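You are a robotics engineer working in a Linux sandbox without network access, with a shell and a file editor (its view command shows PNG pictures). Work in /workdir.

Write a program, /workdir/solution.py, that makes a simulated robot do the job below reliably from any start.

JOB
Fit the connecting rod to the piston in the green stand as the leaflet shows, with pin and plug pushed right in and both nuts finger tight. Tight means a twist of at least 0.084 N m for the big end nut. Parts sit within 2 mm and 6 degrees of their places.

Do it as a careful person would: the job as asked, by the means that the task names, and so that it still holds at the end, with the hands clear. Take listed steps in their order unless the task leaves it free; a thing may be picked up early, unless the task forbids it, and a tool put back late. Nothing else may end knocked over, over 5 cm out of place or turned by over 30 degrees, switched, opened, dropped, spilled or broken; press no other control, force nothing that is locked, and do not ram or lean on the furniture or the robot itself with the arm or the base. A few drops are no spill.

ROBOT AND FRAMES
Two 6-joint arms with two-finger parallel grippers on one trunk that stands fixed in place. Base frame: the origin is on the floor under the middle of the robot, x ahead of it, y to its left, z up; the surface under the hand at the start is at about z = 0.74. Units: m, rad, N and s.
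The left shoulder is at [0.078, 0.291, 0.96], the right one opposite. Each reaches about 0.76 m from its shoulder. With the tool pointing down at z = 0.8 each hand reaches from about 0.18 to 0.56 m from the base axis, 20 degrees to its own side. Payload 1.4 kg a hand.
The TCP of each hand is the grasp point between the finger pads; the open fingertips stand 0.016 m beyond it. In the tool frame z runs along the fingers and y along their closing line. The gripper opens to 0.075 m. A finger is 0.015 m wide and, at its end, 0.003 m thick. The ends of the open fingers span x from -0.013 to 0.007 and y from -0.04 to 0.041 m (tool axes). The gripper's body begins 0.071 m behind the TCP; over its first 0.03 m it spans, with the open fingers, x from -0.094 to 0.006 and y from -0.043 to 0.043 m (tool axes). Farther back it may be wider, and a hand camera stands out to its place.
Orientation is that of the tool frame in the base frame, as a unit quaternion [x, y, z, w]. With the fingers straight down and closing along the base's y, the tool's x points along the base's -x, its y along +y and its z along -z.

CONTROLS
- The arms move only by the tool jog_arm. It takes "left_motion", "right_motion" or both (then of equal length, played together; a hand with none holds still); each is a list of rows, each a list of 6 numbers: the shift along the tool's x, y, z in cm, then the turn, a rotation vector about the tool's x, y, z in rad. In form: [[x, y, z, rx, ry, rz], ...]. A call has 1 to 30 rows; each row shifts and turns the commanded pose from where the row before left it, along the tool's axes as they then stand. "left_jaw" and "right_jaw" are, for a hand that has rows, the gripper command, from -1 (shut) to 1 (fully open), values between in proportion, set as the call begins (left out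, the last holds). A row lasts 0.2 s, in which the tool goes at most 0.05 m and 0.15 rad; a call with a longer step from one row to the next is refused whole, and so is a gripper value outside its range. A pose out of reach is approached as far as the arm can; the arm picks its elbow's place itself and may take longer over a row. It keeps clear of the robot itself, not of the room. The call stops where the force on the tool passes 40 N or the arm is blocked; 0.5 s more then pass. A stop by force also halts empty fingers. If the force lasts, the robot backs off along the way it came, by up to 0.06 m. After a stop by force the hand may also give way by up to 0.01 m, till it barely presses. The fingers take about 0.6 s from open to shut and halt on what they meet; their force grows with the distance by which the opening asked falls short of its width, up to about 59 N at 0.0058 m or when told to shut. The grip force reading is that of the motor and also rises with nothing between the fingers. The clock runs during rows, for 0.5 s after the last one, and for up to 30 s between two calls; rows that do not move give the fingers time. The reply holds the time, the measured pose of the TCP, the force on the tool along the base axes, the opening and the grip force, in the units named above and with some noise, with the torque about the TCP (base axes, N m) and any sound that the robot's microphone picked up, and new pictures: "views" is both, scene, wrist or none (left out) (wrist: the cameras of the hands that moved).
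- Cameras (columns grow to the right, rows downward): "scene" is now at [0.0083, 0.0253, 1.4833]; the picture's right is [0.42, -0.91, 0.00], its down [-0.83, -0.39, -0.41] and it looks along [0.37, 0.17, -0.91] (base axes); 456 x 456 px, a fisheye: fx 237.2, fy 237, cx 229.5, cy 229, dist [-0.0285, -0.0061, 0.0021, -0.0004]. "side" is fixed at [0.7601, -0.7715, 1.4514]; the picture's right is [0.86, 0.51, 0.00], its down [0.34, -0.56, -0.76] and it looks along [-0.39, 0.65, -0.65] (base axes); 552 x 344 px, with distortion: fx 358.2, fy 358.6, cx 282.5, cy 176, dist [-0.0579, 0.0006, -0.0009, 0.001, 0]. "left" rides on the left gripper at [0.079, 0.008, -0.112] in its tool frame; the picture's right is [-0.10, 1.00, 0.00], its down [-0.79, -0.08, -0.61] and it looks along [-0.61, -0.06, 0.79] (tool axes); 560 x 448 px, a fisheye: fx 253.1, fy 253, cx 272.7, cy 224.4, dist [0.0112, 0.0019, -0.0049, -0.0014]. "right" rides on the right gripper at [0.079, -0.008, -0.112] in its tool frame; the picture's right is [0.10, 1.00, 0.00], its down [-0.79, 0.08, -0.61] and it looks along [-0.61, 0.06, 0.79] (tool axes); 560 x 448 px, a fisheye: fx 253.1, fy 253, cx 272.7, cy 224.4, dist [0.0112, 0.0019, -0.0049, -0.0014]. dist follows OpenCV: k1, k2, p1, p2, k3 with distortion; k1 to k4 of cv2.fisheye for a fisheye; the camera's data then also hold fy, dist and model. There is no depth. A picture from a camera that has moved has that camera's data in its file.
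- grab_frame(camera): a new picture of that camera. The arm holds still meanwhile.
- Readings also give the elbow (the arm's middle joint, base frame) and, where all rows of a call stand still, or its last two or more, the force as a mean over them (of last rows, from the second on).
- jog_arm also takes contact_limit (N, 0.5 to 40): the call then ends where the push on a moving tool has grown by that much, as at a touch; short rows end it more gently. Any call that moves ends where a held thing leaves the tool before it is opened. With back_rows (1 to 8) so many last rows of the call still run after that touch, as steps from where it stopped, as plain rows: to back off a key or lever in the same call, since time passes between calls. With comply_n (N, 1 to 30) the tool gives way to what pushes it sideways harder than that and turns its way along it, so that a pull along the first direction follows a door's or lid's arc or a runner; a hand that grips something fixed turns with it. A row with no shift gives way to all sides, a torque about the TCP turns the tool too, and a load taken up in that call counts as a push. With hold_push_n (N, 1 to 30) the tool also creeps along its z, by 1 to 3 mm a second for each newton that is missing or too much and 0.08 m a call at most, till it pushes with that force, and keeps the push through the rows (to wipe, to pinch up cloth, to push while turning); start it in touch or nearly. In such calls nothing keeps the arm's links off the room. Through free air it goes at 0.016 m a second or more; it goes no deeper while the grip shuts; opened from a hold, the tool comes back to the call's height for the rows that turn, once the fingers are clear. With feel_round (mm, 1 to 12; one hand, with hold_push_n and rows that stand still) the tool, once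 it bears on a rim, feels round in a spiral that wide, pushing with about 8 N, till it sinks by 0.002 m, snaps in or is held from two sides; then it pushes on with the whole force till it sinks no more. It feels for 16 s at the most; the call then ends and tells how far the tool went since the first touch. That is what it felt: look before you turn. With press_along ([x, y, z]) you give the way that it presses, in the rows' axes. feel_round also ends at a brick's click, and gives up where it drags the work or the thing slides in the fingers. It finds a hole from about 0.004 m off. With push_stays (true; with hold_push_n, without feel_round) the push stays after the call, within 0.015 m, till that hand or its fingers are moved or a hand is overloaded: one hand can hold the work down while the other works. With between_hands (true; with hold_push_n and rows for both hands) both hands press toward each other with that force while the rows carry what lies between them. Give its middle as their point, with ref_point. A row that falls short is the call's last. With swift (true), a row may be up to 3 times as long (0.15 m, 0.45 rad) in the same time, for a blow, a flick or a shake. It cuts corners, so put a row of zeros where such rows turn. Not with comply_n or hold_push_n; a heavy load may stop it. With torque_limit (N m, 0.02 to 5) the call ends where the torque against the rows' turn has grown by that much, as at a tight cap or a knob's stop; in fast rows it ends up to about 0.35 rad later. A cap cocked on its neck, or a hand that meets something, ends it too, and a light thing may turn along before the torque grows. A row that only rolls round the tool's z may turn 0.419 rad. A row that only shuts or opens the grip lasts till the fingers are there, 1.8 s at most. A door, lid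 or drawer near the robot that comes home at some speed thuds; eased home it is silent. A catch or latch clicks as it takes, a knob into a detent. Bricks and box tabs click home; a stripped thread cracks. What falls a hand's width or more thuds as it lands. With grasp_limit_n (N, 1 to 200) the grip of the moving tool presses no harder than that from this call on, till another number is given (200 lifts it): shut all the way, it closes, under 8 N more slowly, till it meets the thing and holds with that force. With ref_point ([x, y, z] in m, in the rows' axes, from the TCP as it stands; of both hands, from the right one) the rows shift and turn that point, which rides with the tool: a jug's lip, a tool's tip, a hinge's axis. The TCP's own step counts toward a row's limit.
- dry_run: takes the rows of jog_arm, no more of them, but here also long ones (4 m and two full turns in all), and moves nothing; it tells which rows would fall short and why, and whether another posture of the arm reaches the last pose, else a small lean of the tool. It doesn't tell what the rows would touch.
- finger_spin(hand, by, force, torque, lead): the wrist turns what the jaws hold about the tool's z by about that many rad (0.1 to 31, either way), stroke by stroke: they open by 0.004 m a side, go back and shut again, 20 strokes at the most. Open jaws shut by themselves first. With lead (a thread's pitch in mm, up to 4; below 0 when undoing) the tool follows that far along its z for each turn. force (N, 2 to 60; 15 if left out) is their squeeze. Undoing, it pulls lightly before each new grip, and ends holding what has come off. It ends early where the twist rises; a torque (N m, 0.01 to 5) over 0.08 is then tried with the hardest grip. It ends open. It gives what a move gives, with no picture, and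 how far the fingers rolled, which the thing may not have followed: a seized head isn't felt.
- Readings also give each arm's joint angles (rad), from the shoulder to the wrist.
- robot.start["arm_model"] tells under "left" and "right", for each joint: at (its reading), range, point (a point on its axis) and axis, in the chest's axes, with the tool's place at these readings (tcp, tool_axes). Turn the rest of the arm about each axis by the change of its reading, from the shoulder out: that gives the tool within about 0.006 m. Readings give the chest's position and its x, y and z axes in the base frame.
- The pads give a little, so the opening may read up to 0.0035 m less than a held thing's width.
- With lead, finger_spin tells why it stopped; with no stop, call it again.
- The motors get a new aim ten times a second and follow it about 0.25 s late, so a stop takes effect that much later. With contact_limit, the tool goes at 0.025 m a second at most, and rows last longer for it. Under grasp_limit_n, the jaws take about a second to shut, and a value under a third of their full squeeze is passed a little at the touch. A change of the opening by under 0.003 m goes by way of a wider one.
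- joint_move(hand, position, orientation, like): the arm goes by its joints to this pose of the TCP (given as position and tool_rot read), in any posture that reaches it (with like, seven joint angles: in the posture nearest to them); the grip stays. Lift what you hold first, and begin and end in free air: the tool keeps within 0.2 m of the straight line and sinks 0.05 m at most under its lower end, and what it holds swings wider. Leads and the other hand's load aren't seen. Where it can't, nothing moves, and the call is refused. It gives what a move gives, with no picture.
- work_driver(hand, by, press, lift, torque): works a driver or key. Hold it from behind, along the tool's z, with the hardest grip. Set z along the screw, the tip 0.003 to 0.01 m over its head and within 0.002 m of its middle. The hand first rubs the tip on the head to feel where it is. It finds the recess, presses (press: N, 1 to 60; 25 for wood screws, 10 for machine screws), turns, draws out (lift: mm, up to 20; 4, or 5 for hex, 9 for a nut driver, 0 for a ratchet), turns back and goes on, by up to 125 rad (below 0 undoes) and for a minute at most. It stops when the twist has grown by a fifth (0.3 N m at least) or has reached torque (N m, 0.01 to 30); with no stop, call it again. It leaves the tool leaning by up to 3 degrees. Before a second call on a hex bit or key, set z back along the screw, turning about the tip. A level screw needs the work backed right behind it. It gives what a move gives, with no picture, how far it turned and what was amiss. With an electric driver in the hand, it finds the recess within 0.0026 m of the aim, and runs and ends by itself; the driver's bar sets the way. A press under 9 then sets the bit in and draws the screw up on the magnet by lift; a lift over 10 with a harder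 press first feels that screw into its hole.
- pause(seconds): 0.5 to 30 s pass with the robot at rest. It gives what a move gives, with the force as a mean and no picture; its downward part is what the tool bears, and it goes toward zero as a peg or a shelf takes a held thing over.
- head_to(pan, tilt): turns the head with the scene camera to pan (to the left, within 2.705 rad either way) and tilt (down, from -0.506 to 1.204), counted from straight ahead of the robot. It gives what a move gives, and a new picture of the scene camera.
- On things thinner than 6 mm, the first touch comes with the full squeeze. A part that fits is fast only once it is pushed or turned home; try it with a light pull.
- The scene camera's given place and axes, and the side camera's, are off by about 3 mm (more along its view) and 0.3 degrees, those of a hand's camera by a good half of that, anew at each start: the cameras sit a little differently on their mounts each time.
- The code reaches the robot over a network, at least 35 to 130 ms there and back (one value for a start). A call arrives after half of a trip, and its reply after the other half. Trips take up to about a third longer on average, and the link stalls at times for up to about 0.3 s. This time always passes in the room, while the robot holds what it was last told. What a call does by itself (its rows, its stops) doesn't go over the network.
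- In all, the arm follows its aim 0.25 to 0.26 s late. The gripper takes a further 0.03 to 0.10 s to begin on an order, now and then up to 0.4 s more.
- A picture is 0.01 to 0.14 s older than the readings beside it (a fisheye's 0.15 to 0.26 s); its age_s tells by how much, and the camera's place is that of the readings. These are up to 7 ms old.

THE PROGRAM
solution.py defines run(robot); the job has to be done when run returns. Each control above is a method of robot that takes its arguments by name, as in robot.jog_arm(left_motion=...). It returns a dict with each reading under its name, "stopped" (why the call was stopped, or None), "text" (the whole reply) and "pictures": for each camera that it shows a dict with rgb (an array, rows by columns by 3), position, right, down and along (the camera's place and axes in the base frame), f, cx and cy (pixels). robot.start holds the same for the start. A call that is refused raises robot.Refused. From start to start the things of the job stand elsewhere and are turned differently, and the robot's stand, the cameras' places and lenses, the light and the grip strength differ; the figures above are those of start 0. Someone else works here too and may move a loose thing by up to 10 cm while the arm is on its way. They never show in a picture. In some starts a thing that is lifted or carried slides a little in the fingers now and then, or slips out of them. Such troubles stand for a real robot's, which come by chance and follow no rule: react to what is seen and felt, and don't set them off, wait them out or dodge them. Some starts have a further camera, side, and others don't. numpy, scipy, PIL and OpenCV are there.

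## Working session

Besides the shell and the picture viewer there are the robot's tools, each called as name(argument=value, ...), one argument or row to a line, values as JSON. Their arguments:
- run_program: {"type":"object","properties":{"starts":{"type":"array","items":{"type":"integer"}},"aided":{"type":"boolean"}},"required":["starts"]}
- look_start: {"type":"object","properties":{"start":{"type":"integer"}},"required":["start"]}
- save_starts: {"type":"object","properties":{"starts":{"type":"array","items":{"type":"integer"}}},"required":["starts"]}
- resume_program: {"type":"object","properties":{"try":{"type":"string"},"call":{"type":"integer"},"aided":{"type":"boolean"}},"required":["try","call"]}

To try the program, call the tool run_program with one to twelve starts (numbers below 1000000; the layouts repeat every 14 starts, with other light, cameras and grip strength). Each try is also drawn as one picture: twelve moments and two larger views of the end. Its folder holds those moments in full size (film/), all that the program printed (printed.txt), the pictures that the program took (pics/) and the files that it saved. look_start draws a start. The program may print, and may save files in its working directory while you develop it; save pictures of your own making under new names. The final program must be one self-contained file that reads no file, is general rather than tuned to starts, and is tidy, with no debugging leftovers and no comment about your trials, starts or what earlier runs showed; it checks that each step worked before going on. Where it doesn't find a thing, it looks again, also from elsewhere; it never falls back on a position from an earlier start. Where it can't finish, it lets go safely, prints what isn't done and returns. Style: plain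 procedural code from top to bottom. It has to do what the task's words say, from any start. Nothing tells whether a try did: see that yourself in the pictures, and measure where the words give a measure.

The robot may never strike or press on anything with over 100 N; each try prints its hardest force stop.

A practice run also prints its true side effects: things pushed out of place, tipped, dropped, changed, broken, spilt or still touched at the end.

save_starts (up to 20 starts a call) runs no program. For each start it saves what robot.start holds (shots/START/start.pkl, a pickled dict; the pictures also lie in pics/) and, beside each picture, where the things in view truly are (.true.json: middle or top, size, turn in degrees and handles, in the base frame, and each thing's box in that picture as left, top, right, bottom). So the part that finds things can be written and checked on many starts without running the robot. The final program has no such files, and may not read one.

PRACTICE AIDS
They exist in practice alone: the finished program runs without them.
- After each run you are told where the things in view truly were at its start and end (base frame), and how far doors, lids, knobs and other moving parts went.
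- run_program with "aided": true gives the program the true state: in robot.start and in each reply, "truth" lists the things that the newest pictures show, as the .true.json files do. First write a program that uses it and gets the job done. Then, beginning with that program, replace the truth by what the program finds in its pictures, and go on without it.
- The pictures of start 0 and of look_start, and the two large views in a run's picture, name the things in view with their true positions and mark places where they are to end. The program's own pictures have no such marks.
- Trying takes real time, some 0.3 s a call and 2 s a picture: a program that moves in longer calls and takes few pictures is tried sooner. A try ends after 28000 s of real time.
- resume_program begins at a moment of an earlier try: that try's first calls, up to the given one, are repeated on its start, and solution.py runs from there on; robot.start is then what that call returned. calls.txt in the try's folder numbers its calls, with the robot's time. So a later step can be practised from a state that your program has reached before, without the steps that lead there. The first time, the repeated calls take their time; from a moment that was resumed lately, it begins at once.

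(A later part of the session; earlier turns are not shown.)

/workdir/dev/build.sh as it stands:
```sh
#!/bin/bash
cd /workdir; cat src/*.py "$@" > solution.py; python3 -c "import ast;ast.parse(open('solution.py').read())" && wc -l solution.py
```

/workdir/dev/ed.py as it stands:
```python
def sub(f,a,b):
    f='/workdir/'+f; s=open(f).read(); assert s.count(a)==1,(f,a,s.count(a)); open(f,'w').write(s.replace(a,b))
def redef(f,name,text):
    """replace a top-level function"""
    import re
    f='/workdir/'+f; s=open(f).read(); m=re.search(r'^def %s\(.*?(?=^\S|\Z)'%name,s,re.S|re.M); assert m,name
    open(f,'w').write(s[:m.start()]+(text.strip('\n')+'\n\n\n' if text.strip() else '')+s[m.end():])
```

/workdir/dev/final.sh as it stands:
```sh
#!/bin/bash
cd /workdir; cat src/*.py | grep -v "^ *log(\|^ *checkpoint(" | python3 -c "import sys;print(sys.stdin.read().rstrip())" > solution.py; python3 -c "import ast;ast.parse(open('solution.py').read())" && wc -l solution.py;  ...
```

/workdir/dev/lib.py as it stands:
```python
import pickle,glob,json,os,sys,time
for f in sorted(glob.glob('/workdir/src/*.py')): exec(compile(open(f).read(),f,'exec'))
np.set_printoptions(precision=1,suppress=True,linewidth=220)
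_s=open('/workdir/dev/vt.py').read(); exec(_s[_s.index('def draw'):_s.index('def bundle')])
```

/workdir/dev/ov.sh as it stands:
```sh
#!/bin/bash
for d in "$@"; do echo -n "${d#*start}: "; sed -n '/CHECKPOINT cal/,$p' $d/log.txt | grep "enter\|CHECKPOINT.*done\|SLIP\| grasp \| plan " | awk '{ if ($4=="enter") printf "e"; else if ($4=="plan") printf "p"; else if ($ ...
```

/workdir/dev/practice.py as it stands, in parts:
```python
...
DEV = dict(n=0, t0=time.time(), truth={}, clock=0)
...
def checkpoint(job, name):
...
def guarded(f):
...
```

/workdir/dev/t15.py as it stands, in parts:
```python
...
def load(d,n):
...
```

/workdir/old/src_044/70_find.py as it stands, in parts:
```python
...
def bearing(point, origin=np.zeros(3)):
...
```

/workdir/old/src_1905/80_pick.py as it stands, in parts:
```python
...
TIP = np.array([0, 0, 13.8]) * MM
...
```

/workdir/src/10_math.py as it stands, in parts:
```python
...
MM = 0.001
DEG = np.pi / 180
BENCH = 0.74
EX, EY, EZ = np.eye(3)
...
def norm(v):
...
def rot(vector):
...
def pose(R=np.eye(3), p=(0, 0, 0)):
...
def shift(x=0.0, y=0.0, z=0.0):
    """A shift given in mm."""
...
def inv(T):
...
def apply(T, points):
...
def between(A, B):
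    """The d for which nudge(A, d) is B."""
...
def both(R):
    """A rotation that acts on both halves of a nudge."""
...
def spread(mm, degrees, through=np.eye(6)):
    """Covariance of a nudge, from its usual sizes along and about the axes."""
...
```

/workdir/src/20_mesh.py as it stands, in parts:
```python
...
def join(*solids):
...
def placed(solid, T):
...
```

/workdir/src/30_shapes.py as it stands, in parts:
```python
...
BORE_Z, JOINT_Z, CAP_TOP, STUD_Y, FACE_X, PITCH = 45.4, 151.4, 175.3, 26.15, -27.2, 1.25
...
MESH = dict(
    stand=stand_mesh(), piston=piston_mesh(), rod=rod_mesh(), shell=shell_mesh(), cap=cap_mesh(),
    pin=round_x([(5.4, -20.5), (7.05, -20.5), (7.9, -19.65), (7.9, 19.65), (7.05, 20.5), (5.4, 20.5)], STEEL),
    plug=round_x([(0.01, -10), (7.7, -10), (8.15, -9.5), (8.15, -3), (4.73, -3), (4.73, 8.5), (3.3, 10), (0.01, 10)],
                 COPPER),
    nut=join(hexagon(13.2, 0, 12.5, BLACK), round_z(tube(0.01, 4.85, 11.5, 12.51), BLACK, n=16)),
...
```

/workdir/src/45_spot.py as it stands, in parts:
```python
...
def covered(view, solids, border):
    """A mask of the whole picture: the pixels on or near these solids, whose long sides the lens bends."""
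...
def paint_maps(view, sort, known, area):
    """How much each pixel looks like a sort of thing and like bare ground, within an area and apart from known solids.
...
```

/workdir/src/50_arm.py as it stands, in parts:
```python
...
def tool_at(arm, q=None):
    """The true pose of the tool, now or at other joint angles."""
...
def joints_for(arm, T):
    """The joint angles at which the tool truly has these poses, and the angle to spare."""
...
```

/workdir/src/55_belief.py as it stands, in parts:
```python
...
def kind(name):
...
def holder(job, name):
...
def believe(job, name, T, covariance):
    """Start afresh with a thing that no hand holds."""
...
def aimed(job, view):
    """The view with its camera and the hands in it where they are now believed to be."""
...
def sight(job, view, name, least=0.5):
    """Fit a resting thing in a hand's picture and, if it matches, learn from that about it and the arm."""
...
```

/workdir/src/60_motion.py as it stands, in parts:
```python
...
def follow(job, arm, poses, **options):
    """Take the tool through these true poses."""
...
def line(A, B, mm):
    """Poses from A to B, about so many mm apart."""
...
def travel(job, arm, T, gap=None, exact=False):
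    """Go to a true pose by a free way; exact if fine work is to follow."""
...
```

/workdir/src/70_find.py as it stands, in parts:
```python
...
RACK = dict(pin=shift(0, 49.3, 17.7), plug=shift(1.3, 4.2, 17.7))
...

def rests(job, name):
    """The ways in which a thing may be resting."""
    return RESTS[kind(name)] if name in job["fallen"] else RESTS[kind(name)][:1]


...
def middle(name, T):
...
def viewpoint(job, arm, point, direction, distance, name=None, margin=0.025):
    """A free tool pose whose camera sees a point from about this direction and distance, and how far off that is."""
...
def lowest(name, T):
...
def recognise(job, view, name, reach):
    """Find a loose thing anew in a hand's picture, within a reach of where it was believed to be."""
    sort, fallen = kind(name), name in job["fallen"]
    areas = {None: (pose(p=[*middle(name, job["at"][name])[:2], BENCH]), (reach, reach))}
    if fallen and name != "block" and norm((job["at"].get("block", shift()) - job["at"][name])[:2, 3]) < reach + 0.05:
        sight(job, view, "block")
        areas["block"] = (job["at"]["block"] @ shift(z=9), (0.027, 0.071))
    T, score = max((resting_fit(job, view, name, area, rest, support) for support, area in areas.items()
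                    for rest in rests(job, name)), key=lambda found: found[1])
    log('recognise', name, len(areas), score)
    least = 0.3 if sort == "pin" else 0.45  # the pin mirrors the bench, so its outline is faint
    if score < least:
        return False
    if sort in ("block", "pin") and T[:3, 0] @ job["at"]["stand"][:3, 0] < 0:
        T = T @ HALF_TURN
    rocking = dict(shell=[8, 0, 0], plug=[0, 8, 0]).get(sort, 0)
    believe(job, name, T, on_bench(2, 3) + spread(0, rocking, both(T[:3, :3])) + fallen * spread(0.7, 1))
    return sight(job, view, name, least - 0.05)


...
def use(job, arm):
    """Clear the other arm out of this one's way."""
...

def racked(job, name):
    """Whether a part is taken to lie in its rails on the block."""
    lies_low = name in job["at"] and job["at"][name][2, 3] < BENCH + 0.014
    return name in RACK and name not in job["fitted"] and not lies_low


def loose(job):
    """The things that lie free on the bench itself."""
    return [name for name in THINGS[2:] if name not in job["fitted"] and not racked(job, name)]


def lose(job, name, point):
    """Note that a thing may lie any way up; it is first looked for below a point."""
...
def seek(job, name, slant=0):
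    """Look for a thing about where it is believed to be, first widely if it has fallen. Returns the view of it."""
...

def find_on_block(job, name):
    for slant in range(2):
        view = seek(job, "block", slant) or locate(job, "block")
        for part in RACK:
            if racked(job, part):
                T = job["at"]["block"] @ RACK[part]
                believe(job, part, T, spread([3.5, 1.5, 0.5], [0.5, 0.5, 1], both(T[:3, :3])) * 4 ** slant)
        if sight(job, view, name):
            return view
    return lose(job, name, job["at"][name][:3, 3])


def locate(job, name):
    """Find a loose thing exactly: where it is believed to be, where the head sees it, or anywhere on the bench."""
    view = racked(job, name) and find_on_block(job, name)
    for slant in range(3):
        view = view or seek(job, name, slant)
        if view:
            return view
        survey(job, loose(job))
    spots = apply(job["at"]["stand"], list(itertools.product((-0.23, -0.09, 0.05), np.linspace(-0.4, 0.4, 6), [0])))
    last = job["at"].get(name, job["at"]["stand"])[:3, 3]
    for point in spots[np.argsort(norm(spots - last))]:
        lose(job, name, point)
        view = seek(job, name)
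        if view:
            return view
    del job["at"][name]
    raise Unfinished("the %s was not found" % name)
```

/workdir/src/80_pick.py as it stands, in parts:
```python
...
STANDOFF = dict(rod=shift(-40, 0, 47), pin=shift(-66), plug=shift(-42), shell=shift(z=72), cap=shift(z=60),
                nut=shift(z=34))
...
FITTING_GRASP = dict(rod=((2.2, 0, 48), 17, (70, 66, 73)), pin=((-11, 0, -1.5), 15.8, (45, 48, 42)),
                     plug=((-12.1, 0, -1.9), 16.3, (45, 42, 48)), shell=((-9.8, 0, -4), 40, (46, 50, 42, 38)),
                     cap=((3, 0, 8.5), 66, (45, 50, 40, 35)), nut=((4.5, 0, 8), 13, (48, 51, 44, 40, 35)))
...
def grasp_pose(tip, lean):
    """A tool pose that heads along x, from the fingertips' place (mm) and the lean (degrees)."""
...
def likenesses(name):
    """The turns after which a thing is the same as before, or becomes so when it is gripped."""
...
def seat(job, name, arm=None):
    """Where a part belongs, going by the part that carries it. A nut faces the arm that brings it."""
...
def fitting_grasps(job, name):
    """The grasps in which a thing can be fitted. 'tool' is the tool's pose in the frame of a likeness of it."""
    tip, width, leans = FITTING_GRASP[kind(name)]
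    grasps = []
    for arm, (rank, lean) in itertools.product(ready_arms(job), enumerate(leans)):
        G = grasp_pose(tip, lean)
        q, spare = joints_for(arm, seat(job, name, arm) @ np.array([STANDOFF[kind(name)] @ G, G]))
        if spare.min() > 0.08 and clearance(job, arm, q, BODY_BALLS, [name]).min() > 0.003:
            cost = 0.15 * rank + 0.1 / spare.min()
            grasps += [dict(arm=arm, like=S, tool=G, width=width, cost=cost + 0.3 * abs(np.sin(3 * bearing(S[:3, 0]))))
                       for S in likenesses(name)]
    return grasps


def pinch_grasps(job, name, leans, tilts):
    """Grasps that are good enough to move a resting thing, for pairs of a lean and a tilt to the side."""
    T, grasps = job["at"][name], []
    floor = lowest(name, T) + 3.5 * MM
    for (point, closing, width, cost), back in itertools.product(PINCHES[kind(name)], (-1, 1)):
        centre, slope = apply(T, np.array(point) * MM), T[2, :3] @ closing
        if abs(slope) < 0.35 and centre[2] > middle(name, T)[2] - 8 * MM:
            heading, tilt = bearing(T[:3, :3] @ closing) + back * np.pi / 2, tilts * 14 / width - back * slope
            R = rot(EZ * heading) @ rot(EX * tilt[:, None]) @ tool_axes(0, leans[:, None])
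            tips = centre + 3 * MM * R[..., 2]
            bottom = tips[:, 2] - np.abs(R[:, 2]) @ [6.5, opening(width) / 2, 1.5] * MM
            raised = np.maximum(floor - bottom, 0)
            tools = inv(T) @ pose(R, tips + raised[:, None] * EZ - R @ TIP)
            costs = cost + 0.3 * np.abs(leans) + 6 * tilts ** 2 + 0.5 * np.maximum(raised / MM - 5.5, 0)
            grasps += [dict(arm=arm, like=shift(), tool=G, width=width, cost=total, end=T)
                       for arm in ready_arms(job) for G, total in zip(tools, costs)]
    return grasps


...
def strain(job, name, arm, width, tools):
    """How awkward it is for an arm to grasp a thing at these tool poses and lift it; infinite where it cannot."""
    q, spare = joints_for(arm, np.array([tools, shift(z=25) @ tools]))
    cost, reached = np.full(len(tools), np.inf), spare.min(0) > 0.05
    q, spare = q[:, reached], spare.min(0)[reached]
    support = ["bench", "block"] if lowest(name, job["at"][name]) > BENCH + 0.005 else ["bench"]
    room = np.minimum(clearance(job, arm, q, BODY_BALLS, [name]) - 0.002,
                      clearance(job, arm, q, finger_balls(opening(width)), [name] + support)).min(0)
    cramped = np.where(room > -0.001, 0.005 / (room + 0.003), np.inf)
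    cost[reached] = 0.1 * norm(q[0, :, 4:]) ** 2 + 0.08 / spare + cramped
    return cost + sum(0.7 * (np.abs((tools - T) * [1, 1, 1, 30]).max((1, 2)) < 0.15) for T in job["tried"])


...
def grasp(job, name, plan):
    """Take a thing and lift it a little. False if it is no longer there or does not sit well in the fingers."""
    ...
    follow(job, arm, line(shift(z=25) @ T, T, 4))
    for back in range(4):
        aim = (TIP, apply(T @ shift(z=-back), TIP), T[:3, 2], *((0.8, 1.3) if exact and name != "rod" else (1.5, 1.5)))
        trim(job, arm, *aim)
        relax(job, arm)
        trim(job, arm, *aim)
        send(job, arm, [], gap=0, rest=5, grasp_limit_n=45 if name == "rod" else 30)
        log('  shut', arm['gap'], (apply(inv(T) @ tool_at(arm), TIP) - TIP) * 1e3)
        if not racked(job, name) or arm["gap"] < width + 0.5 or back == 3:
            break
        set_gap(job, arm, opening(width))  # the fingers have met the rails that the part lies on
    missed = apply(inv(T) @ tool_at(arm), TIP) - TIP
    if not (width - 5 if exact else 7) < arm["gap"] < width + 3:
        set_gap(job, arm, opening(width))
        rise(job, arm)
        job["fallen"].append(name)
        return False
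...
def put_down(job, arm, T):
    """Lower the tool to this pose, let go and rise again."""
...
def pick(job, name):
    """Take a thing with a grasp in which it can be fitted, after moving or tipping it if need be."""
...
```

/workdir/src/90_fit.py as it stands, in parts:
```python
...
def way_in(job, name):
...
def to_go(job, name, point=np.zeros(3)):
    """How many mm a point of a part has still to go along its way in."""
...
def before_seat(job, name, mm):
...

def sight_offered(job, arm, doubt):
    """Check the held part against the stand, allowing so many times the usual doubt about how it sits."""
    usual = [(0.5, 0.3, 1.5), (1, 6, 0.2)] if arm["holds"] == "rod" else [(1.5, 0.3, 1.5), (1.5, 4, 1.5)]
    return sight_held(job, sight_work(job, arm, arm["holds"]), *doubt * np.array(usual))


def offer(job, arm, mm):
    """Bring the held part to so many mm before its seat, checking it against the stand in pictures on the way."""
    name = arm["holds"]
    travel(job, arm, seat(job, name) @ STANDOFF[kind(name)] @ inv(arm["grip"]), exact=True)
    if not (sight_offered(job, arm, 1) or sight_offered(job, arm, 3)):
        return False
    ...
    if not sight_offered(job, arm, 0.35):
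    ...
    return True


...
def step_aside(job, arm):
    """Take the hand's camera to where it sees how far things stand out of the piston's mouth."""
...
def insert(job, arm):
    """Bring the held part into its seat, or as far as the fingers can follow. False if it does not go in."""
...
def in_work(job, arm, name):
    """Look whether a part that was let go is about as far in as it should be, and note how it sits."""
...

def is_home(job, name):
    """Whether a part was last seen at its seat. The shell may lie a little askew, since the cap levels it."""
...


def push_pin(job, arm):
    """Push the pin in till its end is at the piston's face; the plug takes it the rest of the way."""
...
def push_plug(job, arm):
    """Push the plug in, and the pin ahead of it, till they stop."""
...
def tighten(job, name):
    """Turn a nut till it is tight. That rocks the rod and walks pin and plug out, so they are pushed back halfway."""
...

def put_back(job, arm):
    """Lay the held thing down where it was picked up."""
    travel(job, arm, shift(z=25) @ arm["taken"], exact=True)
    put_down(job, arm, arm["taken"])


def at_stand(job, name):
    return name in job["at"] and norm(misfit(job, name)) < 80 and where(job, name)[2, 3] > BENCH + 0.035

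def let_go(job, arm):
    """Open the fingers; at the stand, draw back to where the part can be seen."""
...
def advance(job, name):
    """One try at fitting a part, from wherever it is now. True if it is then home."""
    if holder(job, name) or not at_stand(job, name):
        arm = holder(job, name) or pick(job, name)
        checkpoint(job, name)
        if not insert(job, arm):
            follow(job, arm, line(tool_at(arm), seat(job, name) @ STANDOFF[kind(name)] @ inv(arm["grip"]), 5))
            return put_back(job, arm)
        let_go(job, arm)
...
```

```bash
cd /workdir && python3 - <<'E'
exec(open('dev/ed.py').read())
F='src/70_find.py'
sub(F,'''def rests(job, name):''','''def block_area(job):
    return job["at"]["block"] @ shift(z=9), (0.027, 0.071)


def rests(job, name):''')
sub(F,'''(job["at"]["block"] @ shift(z=9), (0.027, 0.071))
    T, score''','''block_area(job)
    T, score''')
redef(F,'racked','''def racked(job, name):
    """Whether a part is taken to lie in its rails on the block."""
    if name not in RACK or name in job["fitted"]:
        return False
    if name not in job["at"]:
        return True
    T = inv(job["at"].get("block", shift()) @ RACK[name]) @ job["at"][name]
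    in_rails = norm(T[:2, 3] * [0.4, 1]) < 0.006 and T[0, 0] > 0.95
    return raised(job, name) and (in_rails or name not in job["fallen"])
''')
sub(F,'''def racked(job, name):''','''def raised(job, name):
    return lowest(name, job["at"][name]) > BENCH + 0.005


def racked(job, name):''')
redef(F,'find_on_block','''def find_in_rails(job, name):
    """Find the pin or the plug on the block. Empty rails have much the same edges, so its shade is checked too."""
    for slant in range(2):
        view = seek(job, "block", slant) or locate(job, "block")
        for part in RACK:
            if part == name or racked(job, part):
                T = job["at"]["block"] @ RACK[part]
                believe(job, part, T, spread([3.5, 1.5, 0.5], [0.5, 0.5, 1], both(T[:3, :3])) * 4 ** slant)
        if sight(job, view, name):
            shade = paint_maps(aimed(job, view), name, [], block_area(job))[0]
            if shade[covered(view, [placed(MESH[name], job["at"][name])], 0)].mean() > 0.38:
                return view
    return lose(job, name, job["at"][name][:3, 3])
''')
sub(F,'racked(job, name) and find_on_block(job, name)','racked(job, name) and find_in_rails(job, name)')
F='src/80_pick.py'
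sub(F,'''if lowest(name, job["at"][name]) > BENCH + 0.005 else''','''if raised(job, name) else''')
sub(F,'''            raised = np.maximum(floor - bottom, 0)
            tools = inv(T) @ pose(R, tips + raised[:, None] * EZ - R @ TIP)
            costs = cost + 0.3 * np.abs(leans) + 6 * tilts ** 2 + 0.5 * np.maximum(raised / MM - 5.5, 0)''','''            higher = np.maximum(floor - bottom, 0)
            tools = inv(T) @ pose(R, tips + higher[:, None] * EZ - R @ TIP)
            costs = cost + 0.3 * np.abs(leans) + 6 * tilts ** 2 + 0.5 * np.maximum(higher / MM - 5.5, 0)''')
sub(F,'''        if not racked(job, name) or arm["gap"]''','''        if not (name in RACK and raised(job, name)) or arm["gap"]''')
sub(F,'''            grasps += [dict(arm=arm, like=S, tool=G, width=width, cost=cost + 0.3 * abs(np.sin(3 * bearing(S[:3, 0]))))
                       for S in likenesses(name)]
    return grasps
''','''            grasps += [dict(arm=arm, like=S, tool=G, width=width, cost=cost + 0.3 * abs(np.sin(3 * bearing(S[:3, 0]))),
                            stretched=q[:, 2].min() < 0.45) for S in likenesses(name)]
    return [plan for plan in grasps if not plan["stretched"]] or grasps
''')
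F='src/90_fit.py'
sub(F,'''def sight_offered(''','''def standoff(job, arm):
    """The tool pose that has the held part clear of the work and ready to go in."""
    return seat(job, arm["holds"]) @ STANDOFF[kind(arm["holds"])] @ inv(arm["grip"])


def sight_offered(''')
sub(F,'''travel(job, arm, seat(job, name) @ STANDOFF[kind(name)] @ inv(arm["grip"]), exact=True)''','''travel(job, arm, standoff(job, arm), exact=True)''')
redef(F,'put_back','''def put_back(job, arm):
    """Draw the held thing clear of the work, and lay it down where it was picked up."""
    T = standoff(job, arm)
    if norm(between(tool_at(arm), T) * np.repeat([10, 2], 3)) < 1 and joints_for(arm, T)[1] > 0:
        follow(job, arm, line(tool_at(arm), T, 5))
    travel(job, arm, shift(z=25) @ arm["taken"], exact=True)
    put_down(job, arm, arm["taken"])
''')
sub(F,'''    if holder(job, name) or not at_stand(job, name):
        arm = holder(job, name) or pick(job, name)
        checkpoint(job, name)
        if not insert(job, arm):
            follow(job, arm, line(tool_at(arm), seat(job, name) @ STANDOFF[kind(name)] @ inv(arm["grip"]), 5))
            return''','''    if holder(job, name):
        put_back(job, holder(job, name))
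    if not at_stand(job, name):
        arm = pick(job, name)
        checkpoint(job, name)
        if not insert(job, arm):
            return''')
E
grep -n "grasp(job, name, next" -B22 -A3 src/90_fit.py
```

```text
330-        checkpoint(job, name)
331-        if not insert(job, arm):
332-            return put_back(job, arm)
333-        let_go(job, arm)
334-    if kind(name) == "nut":
335-        return tighten(job, name)
336-    arm = job[job["bringer"][name]]
337-    if name == "pin" and to_go(job, name) < 36:  # it went deep enough in the fingers for the bore to bear it
338-        return push_pin(job, arm)
339-    if name == "plug":
340-        push_plug(job, arm)
341-    if name in RACK:
342-        step_aside(job, arm)
343-    elif norm(between(tool_at(arm), job["at"][name])[:3]) > 0.12:
344-        travel(job, use(job, arm), seat(job, name) @ shift(-40, 0, 15) @ grasp_pose(FITTING_GRASP[name][0], 60), gap=75)
345-    if not in_work(job, arm, name):
346-        return lose(job, name, apply(job["at"]["stand"], -0.06 * EX))
347-    checkpoint(job, name + 'in')
348-    if name in RACK:
349-        return push_pin(job, arm) if name == "pin" else is_home(job, name)
350-    if is_home(job, name):
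351-        return True
352:    grasp(job, name, next(plan for plan in fitting_grasps(job, name) if plan["arm"] is arm))
353-    return False
354-
355-
```

```bash
cd /workdir && python3 - <<'E'
exec(open('dev/ed.py').read())
F='src/90_fit.py'
redef(F,'step_aside','''def step_aside(job, arm, point, degrees):
    """Take the hand's camera to where it sees a point of the work from so many degrees beside the bore's line."""
    way = way_in(job, "pin")
    aside = rot(EZ * np.sign(bearing(point, arm["base"]) - bearing(way)) * degrees * DEG) @ way - 0.3 * EZ
    T, _ = viewpoint(job, arm, point, aside, 0.19, margin=0.015)
    travel(job, use(job, arm), tool_at(arm) if T is None else T, gap=75)
''')
sub(F,'''def is_home(''','''def inspect(job, arm, name):
    """Look for a part in the work, and from a second place if it does not show from the first."""
    T = seat(job, name)
    point = apply(seat(job, "pin"), EX * (FACE_X - 8) * MM) if name in RACK else middle(name, T)
    if name in RACK:
        step_aside(job, arm, point, 50)
    elif norm(between(tool_at(arm), T)[:3]) > 0.12:
        travel(job, use(job, arm), T @ shift(-40, 0, 15) @ grasp_pose(FITTING_GRASP[name][0], 60), gap=75)
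    if in_work(job, arm, name):
        return True
    step_aside(job, arm, point, 25)
    return in_work(job, arm, name)


def is_home(''')
redef(F,'advance','''def bring(job, arm):
    """Put the held part into the work and let go. If it does not go in, lay it down again and return False."""
    if insert(job, arm):
        let_go(job, arm)
        return True
    put_back(job, arm)
    return False


def advance(job, name):
    """One try at fitting a part, from wherever it is now. True if it is then home."""
    if holder(job, name):
        put_back(job, holder(job, name))
    if not at_stand(job, name):
        arm = pick(job, name)
        checkpoint(job, name)
        if not bring(job, arm):
            return False
    if kind(name) == "nut":
        return tighten(job, name)
    arm = job[job["bringer"][name]]
    if name == "pin" and to_go(job, name) < 36:  # it went deep enough in the fingers for the bore to bear it
        return push_pin(job, arm)
    if name == "plug":
        push_plug(job, arm)
    if not inspect(job, arm, name):
        return lose(job, name, apply(job["at"]["stand"], -0.06 * EX))
    checkpoint(job, name + 'in')
    if name in RACK:
        return push_pin(job, arm) if name == "pin" else is_home(job, name)
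    if is_home(job, name):
        return True
    plan = min(fitting_grasps(job, name), key=lambda plan: plan["arm"] is not arm, default=None)
    if plan and grasp(job, name, plan):
        bring(job, plan["arm"])
    return False
''')
E
cat > dev/t28.py <<'E'
exec(open('/workdir/dev/lib.py').read())
import re,copy
def log(*a): pass
def truth(*a): pass
S=[]
_s=search
def search(v,solid,*a):
    r=_s(v,solid,*a); S.append(r[2]); return r
class R:
    def grab_frame(s,camera): return P
for d in sys.argv[1:]:
    o=[]
    for l in open(f'runs/{d}/log.txt'):
        m=re.match(r'\[(\d+) .*\] CHECKPOINT (rodin|shellin|capin|cal)$',l.strip())
        if not m: continue
        n=int(m[1]); P=pickle.load(open(f'runs/{d}/p{n:04d}.pkl','rb')); hand=list(P['pictures'])[0]
        for name,mm in dict(rodin=[('pin',38),('plug',0),('shell',0)],shellin=[('cap',0)],capin=[('nut 1',8),('nut 2',0)],cal=[('rod',0),('pin',38)])[m[2]]:
            job=copy.deepcopy(P['job']); job['robot']=R()
            job['at'][name]=before_seat(job,name,mm)
            r=in_work(job,job[hand],name); o.append('%s %.2f%s'%(name,max(S[-2:]) if S[-1]<.62 else S[-1],' YES' if r else ''))
    print(d,' | '.join(o))
E
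python3 dev/t28.py $(cd runs; ls -d 048_*)
```

```text
048_start165 rod 0.18 | pin 0.40 | pin 0.42 | plug 0.73 YES | shell 0.29 | cap 0.28 | nut 1 0.45 | nut 2 0.59 YES
048_start166 rod 0.18 | pin 0.35 | pin 0.50 | plug 0.73 YES | shell 0.33 | cap 0.25 | nut 1 0.45 | nut 2 0.38
048_start167 rod 0.19 | pin 0.37 | pin 0.57 | plug 0.74 YES | shell 0.37 | cap 0.24 | nut 1 0.40 | nut 2 0.75 YES
048_start168 rod 0.20 | pin 0.37 | pin 0.51 | plug 0.68 YES | shell 0.39 | cap 0.29 | nut 1 0.41 | nut 2 0.49
048_start169 rod 0.16 | pin 0.47 | pin 0.42 | plug 0.64 YES | shell 0.30
048_start170 rod 0.13 | pin 0.35 | pin 0.49 | plug 0.76 YES | shell 0.37 | cap 0.29 | nut 1 0.34 | nut 2 0.49
048_start171 rod 0.21 | pin 0.39 | pin 0.50 | plug 0.74 YES | shell 0.42 | cap 0.21 | nut 1 0.36 | nut 2 0.35
048_start172 rod 0.16 | pin 0.45 | pin 0.38 | plug 0.66 YES | shell 0.37 | cap 0.24 | nut 1 0.32 | nut 2 0.42
048_start173 rod 0.15 | pin 0.37 | pin 0.46 | plug 0.70 YES | shell 0.33 | cap 0.25 | nut 1 0.59 | nut 2 0.40
048_start174 rod 0.17 | pin 0.32 | pin 0.50 | plug 0.75 YES | shell 0.34 | cap 0.23 | nut 1 0.35 | nut 2 0.39
048_start175 rod 0.20 | pin 0.37 | pin 0.58 | plug 0.77 YES | shell 0.32 | cap 0.33 | nut 1 0.41 | nut 2 0.61 YES
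048_start176 rod 0.18 | pin 0.47 | pin 0.43 | plug 0.78 YES | shell 0.43 | cap 0.43 | nut 1 0.47 | nut 2 0.62
```

```bash
cd /workdir && cat > dev/x14.py <<'E'
DEV['limit'] = 900
_fit_part = fit_part
def fit_part(job, name):
    if name == 'shell': raise RuntimeError('early stop')
    _fit_part(job, name)
run = guarded(run)
E
dev/final.sh; python3 dev/mock.py 0 2>&1 | tail -5; dev/build.sh dev/practice.py dev/x14.py
```

```text
2123 solution.py
unused ['run']
0 5s 199 456.1 ['rod right 1.7*', 'rod left 0.4', 'pin right 0.6', 'plug right 0.4', 'shell left 0.4', 'cap left 0.9', 'nut 1 right 0.7', 'nut 2 right 0.6']
2217 solution.py
```

run_program(
  starts=[184,188,170,156],
  aided=true,
)

```text
start 184: the program ran to its end; ended at 413 s after 223 calls; force stops 0; side effects: none; picture: runs/050_start184/film.png
truly, at the start (base frame, m): connecting rod middle [0.411, 0.254, 0.749], turned -76.0 degrees; gudgeon pin middle [0.365, -0.002, 0.758], turned -65.0 degrees; pin plug middle [0.385, -0.043, 0.758], turned -65.0 degrees; bearing shell middle [0.309, 0.02, 0.75], turned -62.0 degrees; rod cap middle [0.493, 0.14, 0.752], turned 133.0 degrees; big end nut middle [0.551, -0.01, 0.746], turned -55.0 degrees; big end nut middle [0.621, -0.073, 0.746], turned 149.0 degrees; pin block middle [0.386, -0.047, 0.747], turned -65.0 degrees; engine piston middle [0.57, 0.1, 0.781], turned -90.0 degrees
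truly, at the end (base frame, m): connecting rod middle [0.57, 0.1, 0.852], turned 90.0 degrees; gudgeon pin middle [0.571, 0.1, 0.786], turned -90.0 degrees; pin plug middle [0.552, 0.1, 0.786], turned -90.0 degrees; bearing shell middle [0.309, 0.02, 0.75], turned -62.0 degrees; rod cap middle [0.493, 0.14, 0.752], turned 133.0 degrees; big end nut middle [0.551, -0.01, 0.746], turned -55.0 degrees; big end nut middle [0.621, -0.073, 0.746], turned 149.0 degrees; engine piston middle [0.571, 0.1, 0.781], turned -90.0 degrees; pin block middle [0.387, -0.048, 0.747], turned -65.0 degrees; leaflet middle [0.791, -0.142, 0.873], turned -91.0 degrees

start 188: the program ran to its end; ended at 462 s after 244 calls; force stops 0; side effects: none; picture: runs/050_start188/film.png
truly, at the start (base frame, m): connecting rod middle [0.565, 0.215, 0.749], turned -83.0 degrees; gudgeon pin middle [0.475, -0.112, 0.758], turned -64.0 degrees; pin plug middle [0.496, -0.152, 0.758], turned -64.0 degrees; bearing shell middle [0.515, -0.25, 0.75], turned 51.0 degrees; rod cap middle [0.469, 0.036, 0.752], turned 44.0 degrees; big end nut middle [0.58, -0.169, 0.746], turned -106.0 degrees; big end nut middle [0.629, -0.317, 0.746], turned 149.0 degrees; engine piston middle [0.57, 0.0, 0.781], turned -90.0 degrees; pin block middle [0.497, -0.156, 0.747], turned -64.0 degrees
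truly, at the end (base frame, m): connecting rod middle [0.57, 0.0, 0.852], turned 90.0 degrees; gudgeon pin middle [0.571, 0.0, 0.786], turned -90.0 degrees; pin plug middle [0.551, 0.0, 0.786], turned -90.0 degrees; bearing shell middle [0.515, -0.251, 0.75], turned 49.0 degrees; rod cap middle [0.469, 0.036, 0.752], turned 44.0 degrees; big end nut middle [0.58, -0.169, 0.746], turned -106.0 degrees; big end nut middle [0.629, -0.317, 0.746], turned 149.0 degrees; engine piston middle [0.571, 0.0, 0.781], turned -90.0 degrees; pin block middle [0.498, -0.158, 0.747], turned -64.0 degrees; leaflet middle [0.76, -0.319, 0.873], turned -88.0 degrees

start 170: the program ran to its end; ended at 432 s after 236 calls; force stops 0; side effects: none; picture: runs/050_start170/film.png
truly, at the start (base frame, m): connecting rod middle [0.411, 0.254, 0.749], turned -76.0 degrees; gudgeon pin middle [0.365, -0.002, 0.758], turned -65.0 degrees; pin plug middle [0.385, -0.043, 0.758], turned -65.0 degrees; bearing shell middle [0.309, 0.02, 0.75], turned -62.0 degrees; rod cap middle [0.493, 0.14, 0.752], turned 133.0 degrees; big end nut middle [0.551, -0.01, 0.746], turned -55.0 degrees; big end nut middle [0.621, -0.073, 0.746], turned 149.0 degrees; pin block middle [0.386, -0.047, 0.747], turned -65.0 degrees; engine piston middle [0.57, 0.1, 0.781], turned -90.0 degrees
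truly, at the end (base frame, m): connecting rod middle [0.57, 0.1, 0.852], turned 90.0 degrees; gudgeon pin middle [0.571, 0.1, 0.786], turned -91.0 degrees; pin plug middle [0.551, 0.1, 0.786], turned -91.0 degrees; bearing shell middle [0.309, 0.02, 0.75], turned -62.0 degrees; rod cap middle [0.493, 0.14, 0.752], turned 133.0 degrees; big end nut middle [0.551, -0.01, 0.746], turned -55.0 degrees; big end nut middle [0.621, -0.073, 0.746], turned 149.0 degrees; engine piston middle [0.57, 0.1, 0.781], turned -91.0 degrees; pin block middle [0.387, -0.049, 0.747], turned -65.0 degrees; leaflet middle [0.791, -0.142, 0.873], turned -91.0 degrees

start 156: the program ran to its end; ended at 399 s after 224 calls; force stops 0; side effects: none; picture: runs/050_start156/film.png
truly, at the start (base frame, m): connecting rod middle [0.411, 0.254, 0.749], turned -76.0 degrees; gudgeon pin middle [0.365, -0.002, 0.758], turned -65.0 degrees; pin plug middle [0.385, -0.043, 0.758], turned -65.0 degrees; bearing shell middle [0.309, 0.02, 0.75], turned -62.0 degrees; rod cap middle [0.493, 0.14, 0.752], turned 133.0 degrees; big end nut middle [0.551, -0.01, 0.746], turned -55.0 degrees; big end nut middle [0.621, -0.073, 0.746], turned 149.0 degrees; engine piston middle [0.57, 0.1, 0.781], turned -90.0 degrees; pin block middle [0.386, -0.047, 0.747], turned -65.0 degrees
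truly, at the end (base frame, m): connecting rod middle [0.57, 0.1, 0.852], turned 90.0 degrees; gudgeon pin middle [0.571, 0.1, 0.786], turned -90.0 degrees; pin plug middle [0.552, 0.1, 0.786], turned -90.0 degrees; bearing shell middle [0.309, 0.02, 0.75], turned -62.0 degrees; rod cap middle [0.493, 0.14, 0.752], turned 133.0 degrees; big end nut middle [0.551, -0.01, 0.746], turned -55.0 degrees; big end nut middle [0.621, -0.073, 0.746], turned 149.0 degrees; engine piston middle [0.571, 0.1, 0.781], turned -90.0 degrees; pin block middle [0.387, -0.049, 0.747], turned -65.0 degrees; leaflet middle [0.791, -0.142, 0.873], turned -91.0 degrees
```

```bash
cd /workdir; dev/ov.sh runs/050_*; grep mount runs/050_*/log.txt; for s in 184 170 156; do echo == $s; awk '/pindone/{f=1} f' runs/050_start$s/log.txt | head -22; done; for d in runs/048_* runs/045_* runs/044_*; do echo $d $(grep -A1 "grasp plug" $d/log.txt | head -2 | cut -d']' -f2-); done
```

```text
156: GGee rod(102) Ge pin(157) Gee plug(224) 
170: GGee rod(108) Ge pin(184) Gee plug(236) 
184: GGee rod(102) Ge pin(158) Gee plug(223) 
188: GGee rod(120) pGe pin(189) Gee plug(244) 
runs/050_start156/log.txt:[14 21s 43s] mount 40.0 [ 0.9  0.  -0.8] 0.7532065099841263
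runs/050_start156/log.txt:[14 21s 43s] mount 75.0 [ 0.4 -0.  -0. ] 0.800040277115832
runs/050_start156/log.txt:[37 78s 121s] mount 40.0 [ 1.1 -0.3 -1.9] 0.6267764023683299
runs/050_start156/log.txt:[37 78s 121s] mount 75.0 [-0.  -0.1 -0.4] 0.6544366682217655
runs/050_start170/log.txt:[14 25s 45s] mount 40.0 [ 1.3  0.7 -0.7] 0.7592666618487411
runs/050_start170/log.txt:[14 25s 45s] mount 75.1 [0.5 0.6 0.7] 0.795371384104609
runs/050_start170/log.txt:[36 79s 123s] mount 40.0 [ 1.7  0.2 -2.8] 0.5776501734523217
runs/050_start170/log.txt:[36 79s 123s] mount 75.1 [ 0.1  0.7 -0.2] 0.590177828189041
runs/050_start184/log.txt:[14 23s 47s] mount 40.0 [ 0.6 -0.6  1.3] 0.7870958197663329
runs/050_start184/log.txt:[14 23s 47s] mount 75.0 [-0.2 -0.7  2.4] 0.7957793938432632
runs/050_start184/log.txt:[36 80s 128s] mount 40.0 [-0.4  0.6  0.3] 0.6645284357458234
runs/050_start184/log.txt:[36 80s 128s] mount 75.0 [-0.9  0.6  0.8] 0.7066241267841568
runs/050_start188/log.txt:[14 23s 47s] mount 39.9 [ 2.4 -0.9 -0.1] 0.8092790080004781
runs/050_start188/log.txt:[14 23s 47s] mount 75.0 [ 1.7 -1.   0.7] 0.7602352596115046
runs/050_start188/log.txt:[35 74s 125s] mount 39.9 [ 0.2 -0.6 -3. ] 0.5449472177947011
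runs/050_start188/log.txt:[35 74s 125s] mount 75.0 [-1.5 -0.3 -0.2] 0.5870976015005337
== 184
[158 316s 434s] CHECKPOINT pindone
[160 321s 441s] recognise block 1 0.914018
[160 321s 441s]   fit ['block'] 0.88 [-0.4 -0.2  2.8  1.   0.5  0.1]
[160 321s 441s]   fit ['plug'] 0.78 [ 0.4  0.2 -0.6 -0.3  0.6  3.4]
[160 321s 441s] plan plug right 0.5 None 0.5236257717014365
[162 327s 449s]   fit ['plug'] 0.82 [ 1.1  0.3 -1.8 -0.8  1.3  0.2]
[165 330s 454s]   fit ['plug'] 0.85 [-1.3 -0.1 -0.2  0.1  0.2 -2.4]
[167 334s 457s]   trim True 1 [-0.4  0.9  0.3]
[168 335s 458s]   trim True 0 [-0.3  0.8  0.3]
[169 338s 460s]   shut 14.3 [-0.8  0.1 -0.1]
[170 340s 464s] grasp plug right 14.3 [0.8 0.  0.1 0.  0.  0. ]
[171 340s 466s]   fit ['plug'] 0.87 [ -0.1   0.1   0.6   6.3 -13.4   0.4]
[171 340s 466s] CHECKPOINT plug
[174 346s 475s]   fit ['stand'] 0.79 [-0.7  0.3  0.1 -0.4 -0.4  0.4]
[174 346s 475s]   fit ['piston'] 0.80 [ 0.1  0.   0.1  0.2 -0.3 -4.2]
[174 346s 475s]   fit ['plug'] 0.77 [-0.1  0.1  0.2 -0.3 -2.7  1.6]
[176 348s 480s]   fit ['stand'] 0.79 [-0.1 -0.6  0.  -0.6 -0.5 -1.7]
[176 348s 480s]   fit ['piston'] 0.71 [ 0.2  0.  -0.2  0.2 -0.2 -0.7]
[176 348s 480s]   fit ['plug'] 0.57 [-0.1 -0.  -0.4  0.   1.8 -0. ]
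[176 348s 480s] near [-20.9   0.5   1.8] [0.2 0.1 0.1] lag [ 1.  -2.8 -1.7 -1.3  2.2  1.5]
[181 354s 487s]   trim True 5 [-0.2  0.  -0.3]
[185 358s 492s]   trim True 4 [-0.2 -0.6 -0.1]
== 170
[184 348s 455s] CHECKPOINT pindone
[186 353s 462s] recognise block 1 0.90339255
[186 353s 462s]   fit ['block'] 0.86 [-0.3  0.1  3.6 -4.8  2.6 -0.3]
[186 353s 462s]   fit ['plug'] 0.67 [ 0.6  0.2 -0.2 -0.1  0.1  7.3]
[186 353s 462s] plan plug right 0.5 None 0.5245327307458709
[188 359s 470s]   fit ['plug'] 0.76 [ 0.4  1.3 -1.6  0.7  0.8 -2. ]
[191 363s 474s]   fit ['plug'] 0.79 [ 0.5 -0.5 -0.3 -0.5  0.   2.5]
[196 370s 481s]   trim True 4 [-0.3 -0.1 -0.1]
[198 372s 483s]   trim True 1 [ 0.5 -0.6  0.4]
[199 374s 485s]   shut 14.399999999999999 [-0.5 -1.1 -0.2]
[200 377s 488s] grasp plug right 14.399999999999999 [0.5 0.  0.2 0.  0.  0. ]
[201 377s 490s]   fit ['plug'] 0.51 [ -0.1  -0.2  -0.2   5.2 -11.   -1.3]
[201 377s 490s] CHECKPOINT plug
[204 382s 499s]   fit ['stand'] 0.68 [-0.4 -1.6 -1.7 -4.   1.8 -1.9]
[204 382s 499s]   fit ['piston'] 0.70 [ 0.7  0.2 -0.2  0.2 -0.5 -1.3]
[204 382s 500s]   fit ['plug'] 0.68 [ 0.1 -0.   0.3 -0.  -3.6 -0.5]
[206 385s 504s]   fit ['stand'] 0.66 [ 0.7 -1.3 -0.2 -1.7 -0.9 -2.4]
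[206 385s 504s]   fit ['piston'] 0.65 [ 0.1  0.   0.  -0.2 -0.   0.1]
[206 385s 504s]   fit ['plug'] 0.66 [-0.1  0.  -0.1 -0.  -0.   0. ]
[206 385s 504s] near [-21.6  -1.8   0.1] [-0. -0.  0.] lag [  2.    0.7 -14.5   6.   -0.8   2.7]
[207 386s 506s]   trim True 1 [1.3 0.6 0.4]
[207 386s 506s]   trim True 0 [-0.7  0.6  0.4]
== 156
[157 304s 406s] CHECKPOINT pindone
[159 309s 413s] recognise block 1 0.86306196
[159 309s 413s]   fit ['block'] 0.82 [-0.   0.2 -0.1  0.1 -3.9 -0.2]
[159 309s 413s]   fit ['plug'] 0.69 [ 0.5  0.7 -0.5  0.   0.1  3.1]
[159 309s 413s] plan plug right 0.5 None 0.5322404314751752
[161 315s 421s]   fit ['plug'] 0.72 [ 1.2  1.7 -1.5  1.8 -0.6 -2.4]
[164 318s 426s]   fit ['plug'] 0.82 [ 0.6  0.1 -0.5 -0.5  0.6  1.1]
[166 322s 429s]   trim True 1 [0.3 0.5 0.9]
[174 330s 436s]   trim True 7 [-0.1 -0.3 -0.2]
[175 332s 438s]   shut 14.200000000000001 [ 1.   0.5 -0.2]
[176 335s 442s] grasp plug right 14.200000000000001 [-1.   0.   0.2  0.   0.   0. ]
[177 335s 444s]   fit ['plug'] 0.82 [-0.  -0.  -0.4 -2.5  4.8 -2.4]
[177 335s 444s] CHECKPOINT plug
[180 340s 452s]   fit ['stand'] 0.74 [-0.3 -0.2  0.1 -1.9 -0.5 -0.1]
[180 340s 452s]   fit ['piston'] 0.79 [-0.2 -0.   0.1  0.2 -0.  -2. ]
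[180 340s 452s]   fit ['plug'] 0.65 [ 0.  -0.   0.1  0.2  1.2 -0.3]
[182 342s 456s]   fit ['stand'] 0.75 [ 0.1 -0.3  0.3 -1.9 -1.6 -0.8]
[182 342s 456s]   fit ['piston'] 0.83 [ 0.1 -0.1 -0.1  0.1 -0.2 -1.2]
[182 342s 456s]   fit ['plug'] 0.79 [ 0.   0.   0.  -0.1  0.1  0.2]
[182 342s 456s] near [-22.7  -1.1  -1.6] [-0.4  0.5  0.3] lag [  0.2  -8.8   2.4 -11.3   1.5   3.4]
[184 345s 459s]   trim True 2 [1.1 0.6 0. ]
[184 345s 459s]   trim True 0 [-0.9  0.6  0. ]
runs/048_start165 grasp plug right 14.399999999999999 [ 0.7 0. -0.3 0. 0. 0. ] fit ['plug'] 0.68 [ 0.6 -0.5 1. 4. -6.7 -2.5]
runs/048_start166 grasp plug right 14.3 [-0.1 0. 0.3 0. 0. 0. ] fit ['plug'] 0.76 [ 0.1 -0.2 -0.2 5.3 16. -1.7]
runs/048_start167 grasp plug left 14.399999999999999 [-0.2 0. 0.2 0. 0. 0. ] fit ['plug'] 0.81 [-0. 0. 0.4 -1.3 -1.7 0.3]
runs/048_start168 grasp plug right 14.3 [-0.6 0. 0.4 0. 0. 0. ] fit ['plug'] 0.73 [ 0.3 -0. 1.2 3. -9.2 -1.6]
runs/048_start169 grasp plug right 14.399999999999999 [1. 0. 0.3 0. 0. 0. ] fit ['plug'] 0.72 [ 0.6 -0.1 1.1 0.6 12.5 -0.9]
runs/048_start170 grasp plug right 14.399999999999999 [-0. 0. 0.4 0. 0. 0. ] fit ['plug'] 0.63 [-0.1 0.1 0.4 2.6 -6. 1.1]
runs/048_start171 grasp plug right 14.399999999999999 [-0. 0. 0.5 0. 0. 0. ] fit ['plug'] 0.81 [ 0.1 -0.1 0.6 -6. -2.6 -0.8]
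runs/048_start172 grasp plug left 14.5 [-0.1 0. -0.2 0. 0. 0. ] fit ['plug'] 0.77 [ 0.3 -0.1 0.7 6.8 -4. -0.3]
runs/048_start173 grasp plug right 14.399999999999999 [0.3 0. 0.3 0. 0. 0. ] fit ['plug'] 0.77 [ 0.2 -0.2 0.4 -0.3 0.7 -1.5]
runs/048_start174 grasp plug right 14.399999999999999 [ 0.8 0. -0.4 0. 0. 0. ] fit ['plug'] 0.77 [ 0.1 0.3 1. 3.8 -8.1 1.2]
runs/048_start175 grasp plug left 14.200000000000001 [ 0.3 0. -0.3 0. 0. 0. ] fit ['plug'] 0.67 [ 0.1 0. 0.7 1.6 -3.8 -0.6]
runs/048_start176 grasp plug left 14.399999999999999 [ 0.3 0. -0.1 0. 0. 0. ] fit ['plug'] 0.74 [-0.1 -0.1 0.1 -0.9 -1.7 -1.8]
runs/045_start153 grasp plug left 14.3 [-0.7 0. 0.4 0. 0. 0. ] fit ['plug'] 0.69 [ 0.1 0.1 0.5 1.1 2.7 -0.1]
runs/045_start154 grasp plug right 14.399999999999999 [ 0.6 0. -0.1 0. 0. 0. ] fit ['plug'] 0.81 [ 0.1 -0.2 0.4 -1.1 4.8 -2.4]
runs/045_start155 grasp plug right 14.6 [0.6 0. 0.9 0. 0. 0. ] fit ['plug'] 0.76 [ 0.3 -0.1 1.7 -0.3 -5.8 -1.7]
runs/045_start156 grasp plug right 14.399999999999999 [0.8 0. 0.6 0. 0. 0. ] fit ['plug'] 0.79 [ 0.7 -0.7 0.6 1. -1.1 -5.1]
runs/045_start157 grasp plug right 14.399999999999999 [0.8 0. 0.1 0. 0. 0. ] fit ['plug'] 0.81 [-0.1 -0.3 0.8 -5.5 -2.9 -2.6]
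runs/045_start158 grasp plug left 14.3 [0.2 0. 0.1 0. 0. 0. ] fit ['plug'] 0.74 [-0.2 0.7 1. -2. -0.2 3.6]
runs/045_start159 grasp plug right 14.399999999999999 [-0. 0. 0.4 0. 0. 0. ] fit ['plug'] 0.80 [ -0.1 0. 0.5 0.6 -14.1 -0.5]
runs/045_start160 grasp plug right 14.399999999999999 [1. 0. 0.1 0. 0. 0. ] fit ['plug'] 0.76 [ 0.5 -0.1 1.3 4.9 -10.2 -1.8]
runs/045_start161 grasp plug left 14.399999999999999 [ 0.8 0. -0.5 0. 0. 0. ] fit ['plug'] 0.74 [-0.1 0.3 -0.2 -6.1 7.5 2.8]
runs/045_start162 grasp plug left 14.399999999999999 [ 0.7 0. -0.3 0. 0. 0. ] fit ['plug'] 0.77 [ 0.1 -0.2 0.8 4.7 5.9 1.5]
runs/045_start163 grasp plug left 14.399999999999999 [0.9 0. 0.2 0. 0. 0. ] fit ['plug'] 0.74 [ 0.7 -0.1 1.4 2.1 -6.6 -2. ]
runs/045_start164 grasp plug right 14.399999999999999 [ 0.9 0. -0.1 0. 0. 0. ] fit ['plug'] 0.58 [-0.1 0.1 0.3 0.2 -0.6 0. ]
runs/044_start140 grasp plug right 14.399999999999999 [0.5 0. 0.3 0. 0. 0. ] fit ['plug'] 0.70 [ 0.1 0. 0.5 1.1 -0.3 -0.4]
runs/044_start141 grasp plug right 14.399999999999999 [-0.2 0. 0.7 0. 0. 0. ] fit ['plug'] 0.72 [ 0.3 -0.1 1.3 0.4 0.5 -1.8]
runs/044_start142 grasp plug right 13.899999999999999 [0.1 0. 0.5 0. 0. 0. ] fit ['plug'] 0.79 [ 0.2 0. 0.6 0.1 -1.2 -1. ]
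runs/044_start143 grasp plug right 14.399999999999999 [ 0.8 0. -0.3 0. 0. 0. ] fit ['plug'] 0.81 [-0.1 -0.3 0.6 0.4 -0.1 -2.3]
runs/044_start144 grasp plug left 14.399999999999999 [0.1 0. 0. 0. 0. 0. ] fit ['plug'] 0.77 [ 0.5 -0.2 0.1 -3.9 3.8 -3.1]
runs/044_start145 grasp plug right 14.5 [0.3 0. 0.4 0. 0. 0. ] fit ['plug'] 0.78 [ -0.1 -0.1 0.4 0.9 -12.6 -2.5]
runs/044_start146 grasp plug right 14.5 [1.4 0. 0.1 0. 0. 0. ] fit ['plug'] 0.82 [ -0.2 0.1 0.5 6.1 -12.8 1.2]
runs/044_start147 grasp plug left 14.5 [ 0.5 0. -0.5 0. 0. 0. ] fit ['plug'] 0.72 [ 0.2 0.3 0.4 -8.2 13. 1.3]
runs/044_start148 grasp plug left 14.399999999999999 [0.4 0. 0. 0. 0. 0. ] fit ['plug'] 0.77 [ 0.1 0. 0.6 -9.1 -10.2 1.5]
runs/044_start149 grasp plug right 14.3 [0.5 0. 0.2 0. 0. 0. ] fit ['plug'] 0.67 [ 0.3 0. 1.3 0.6 -1.1 -2.4]
runs/044_start150 grasp plug right 14.6 [-0.2 0. -0. 0. 0. 0. ] fit ['plug'] 0.67 [ 0.3 -0.2 0.6 1.5 -2.7 -1.6]
runs/044_start152 grasp plug right 14.399999999999999 [ 0.2 0. -0.5 0. 0. 0. ] fit ['plug'] 0.72 [ 0.2 -0.2 0. 4.5 13.8 -1.1]
```

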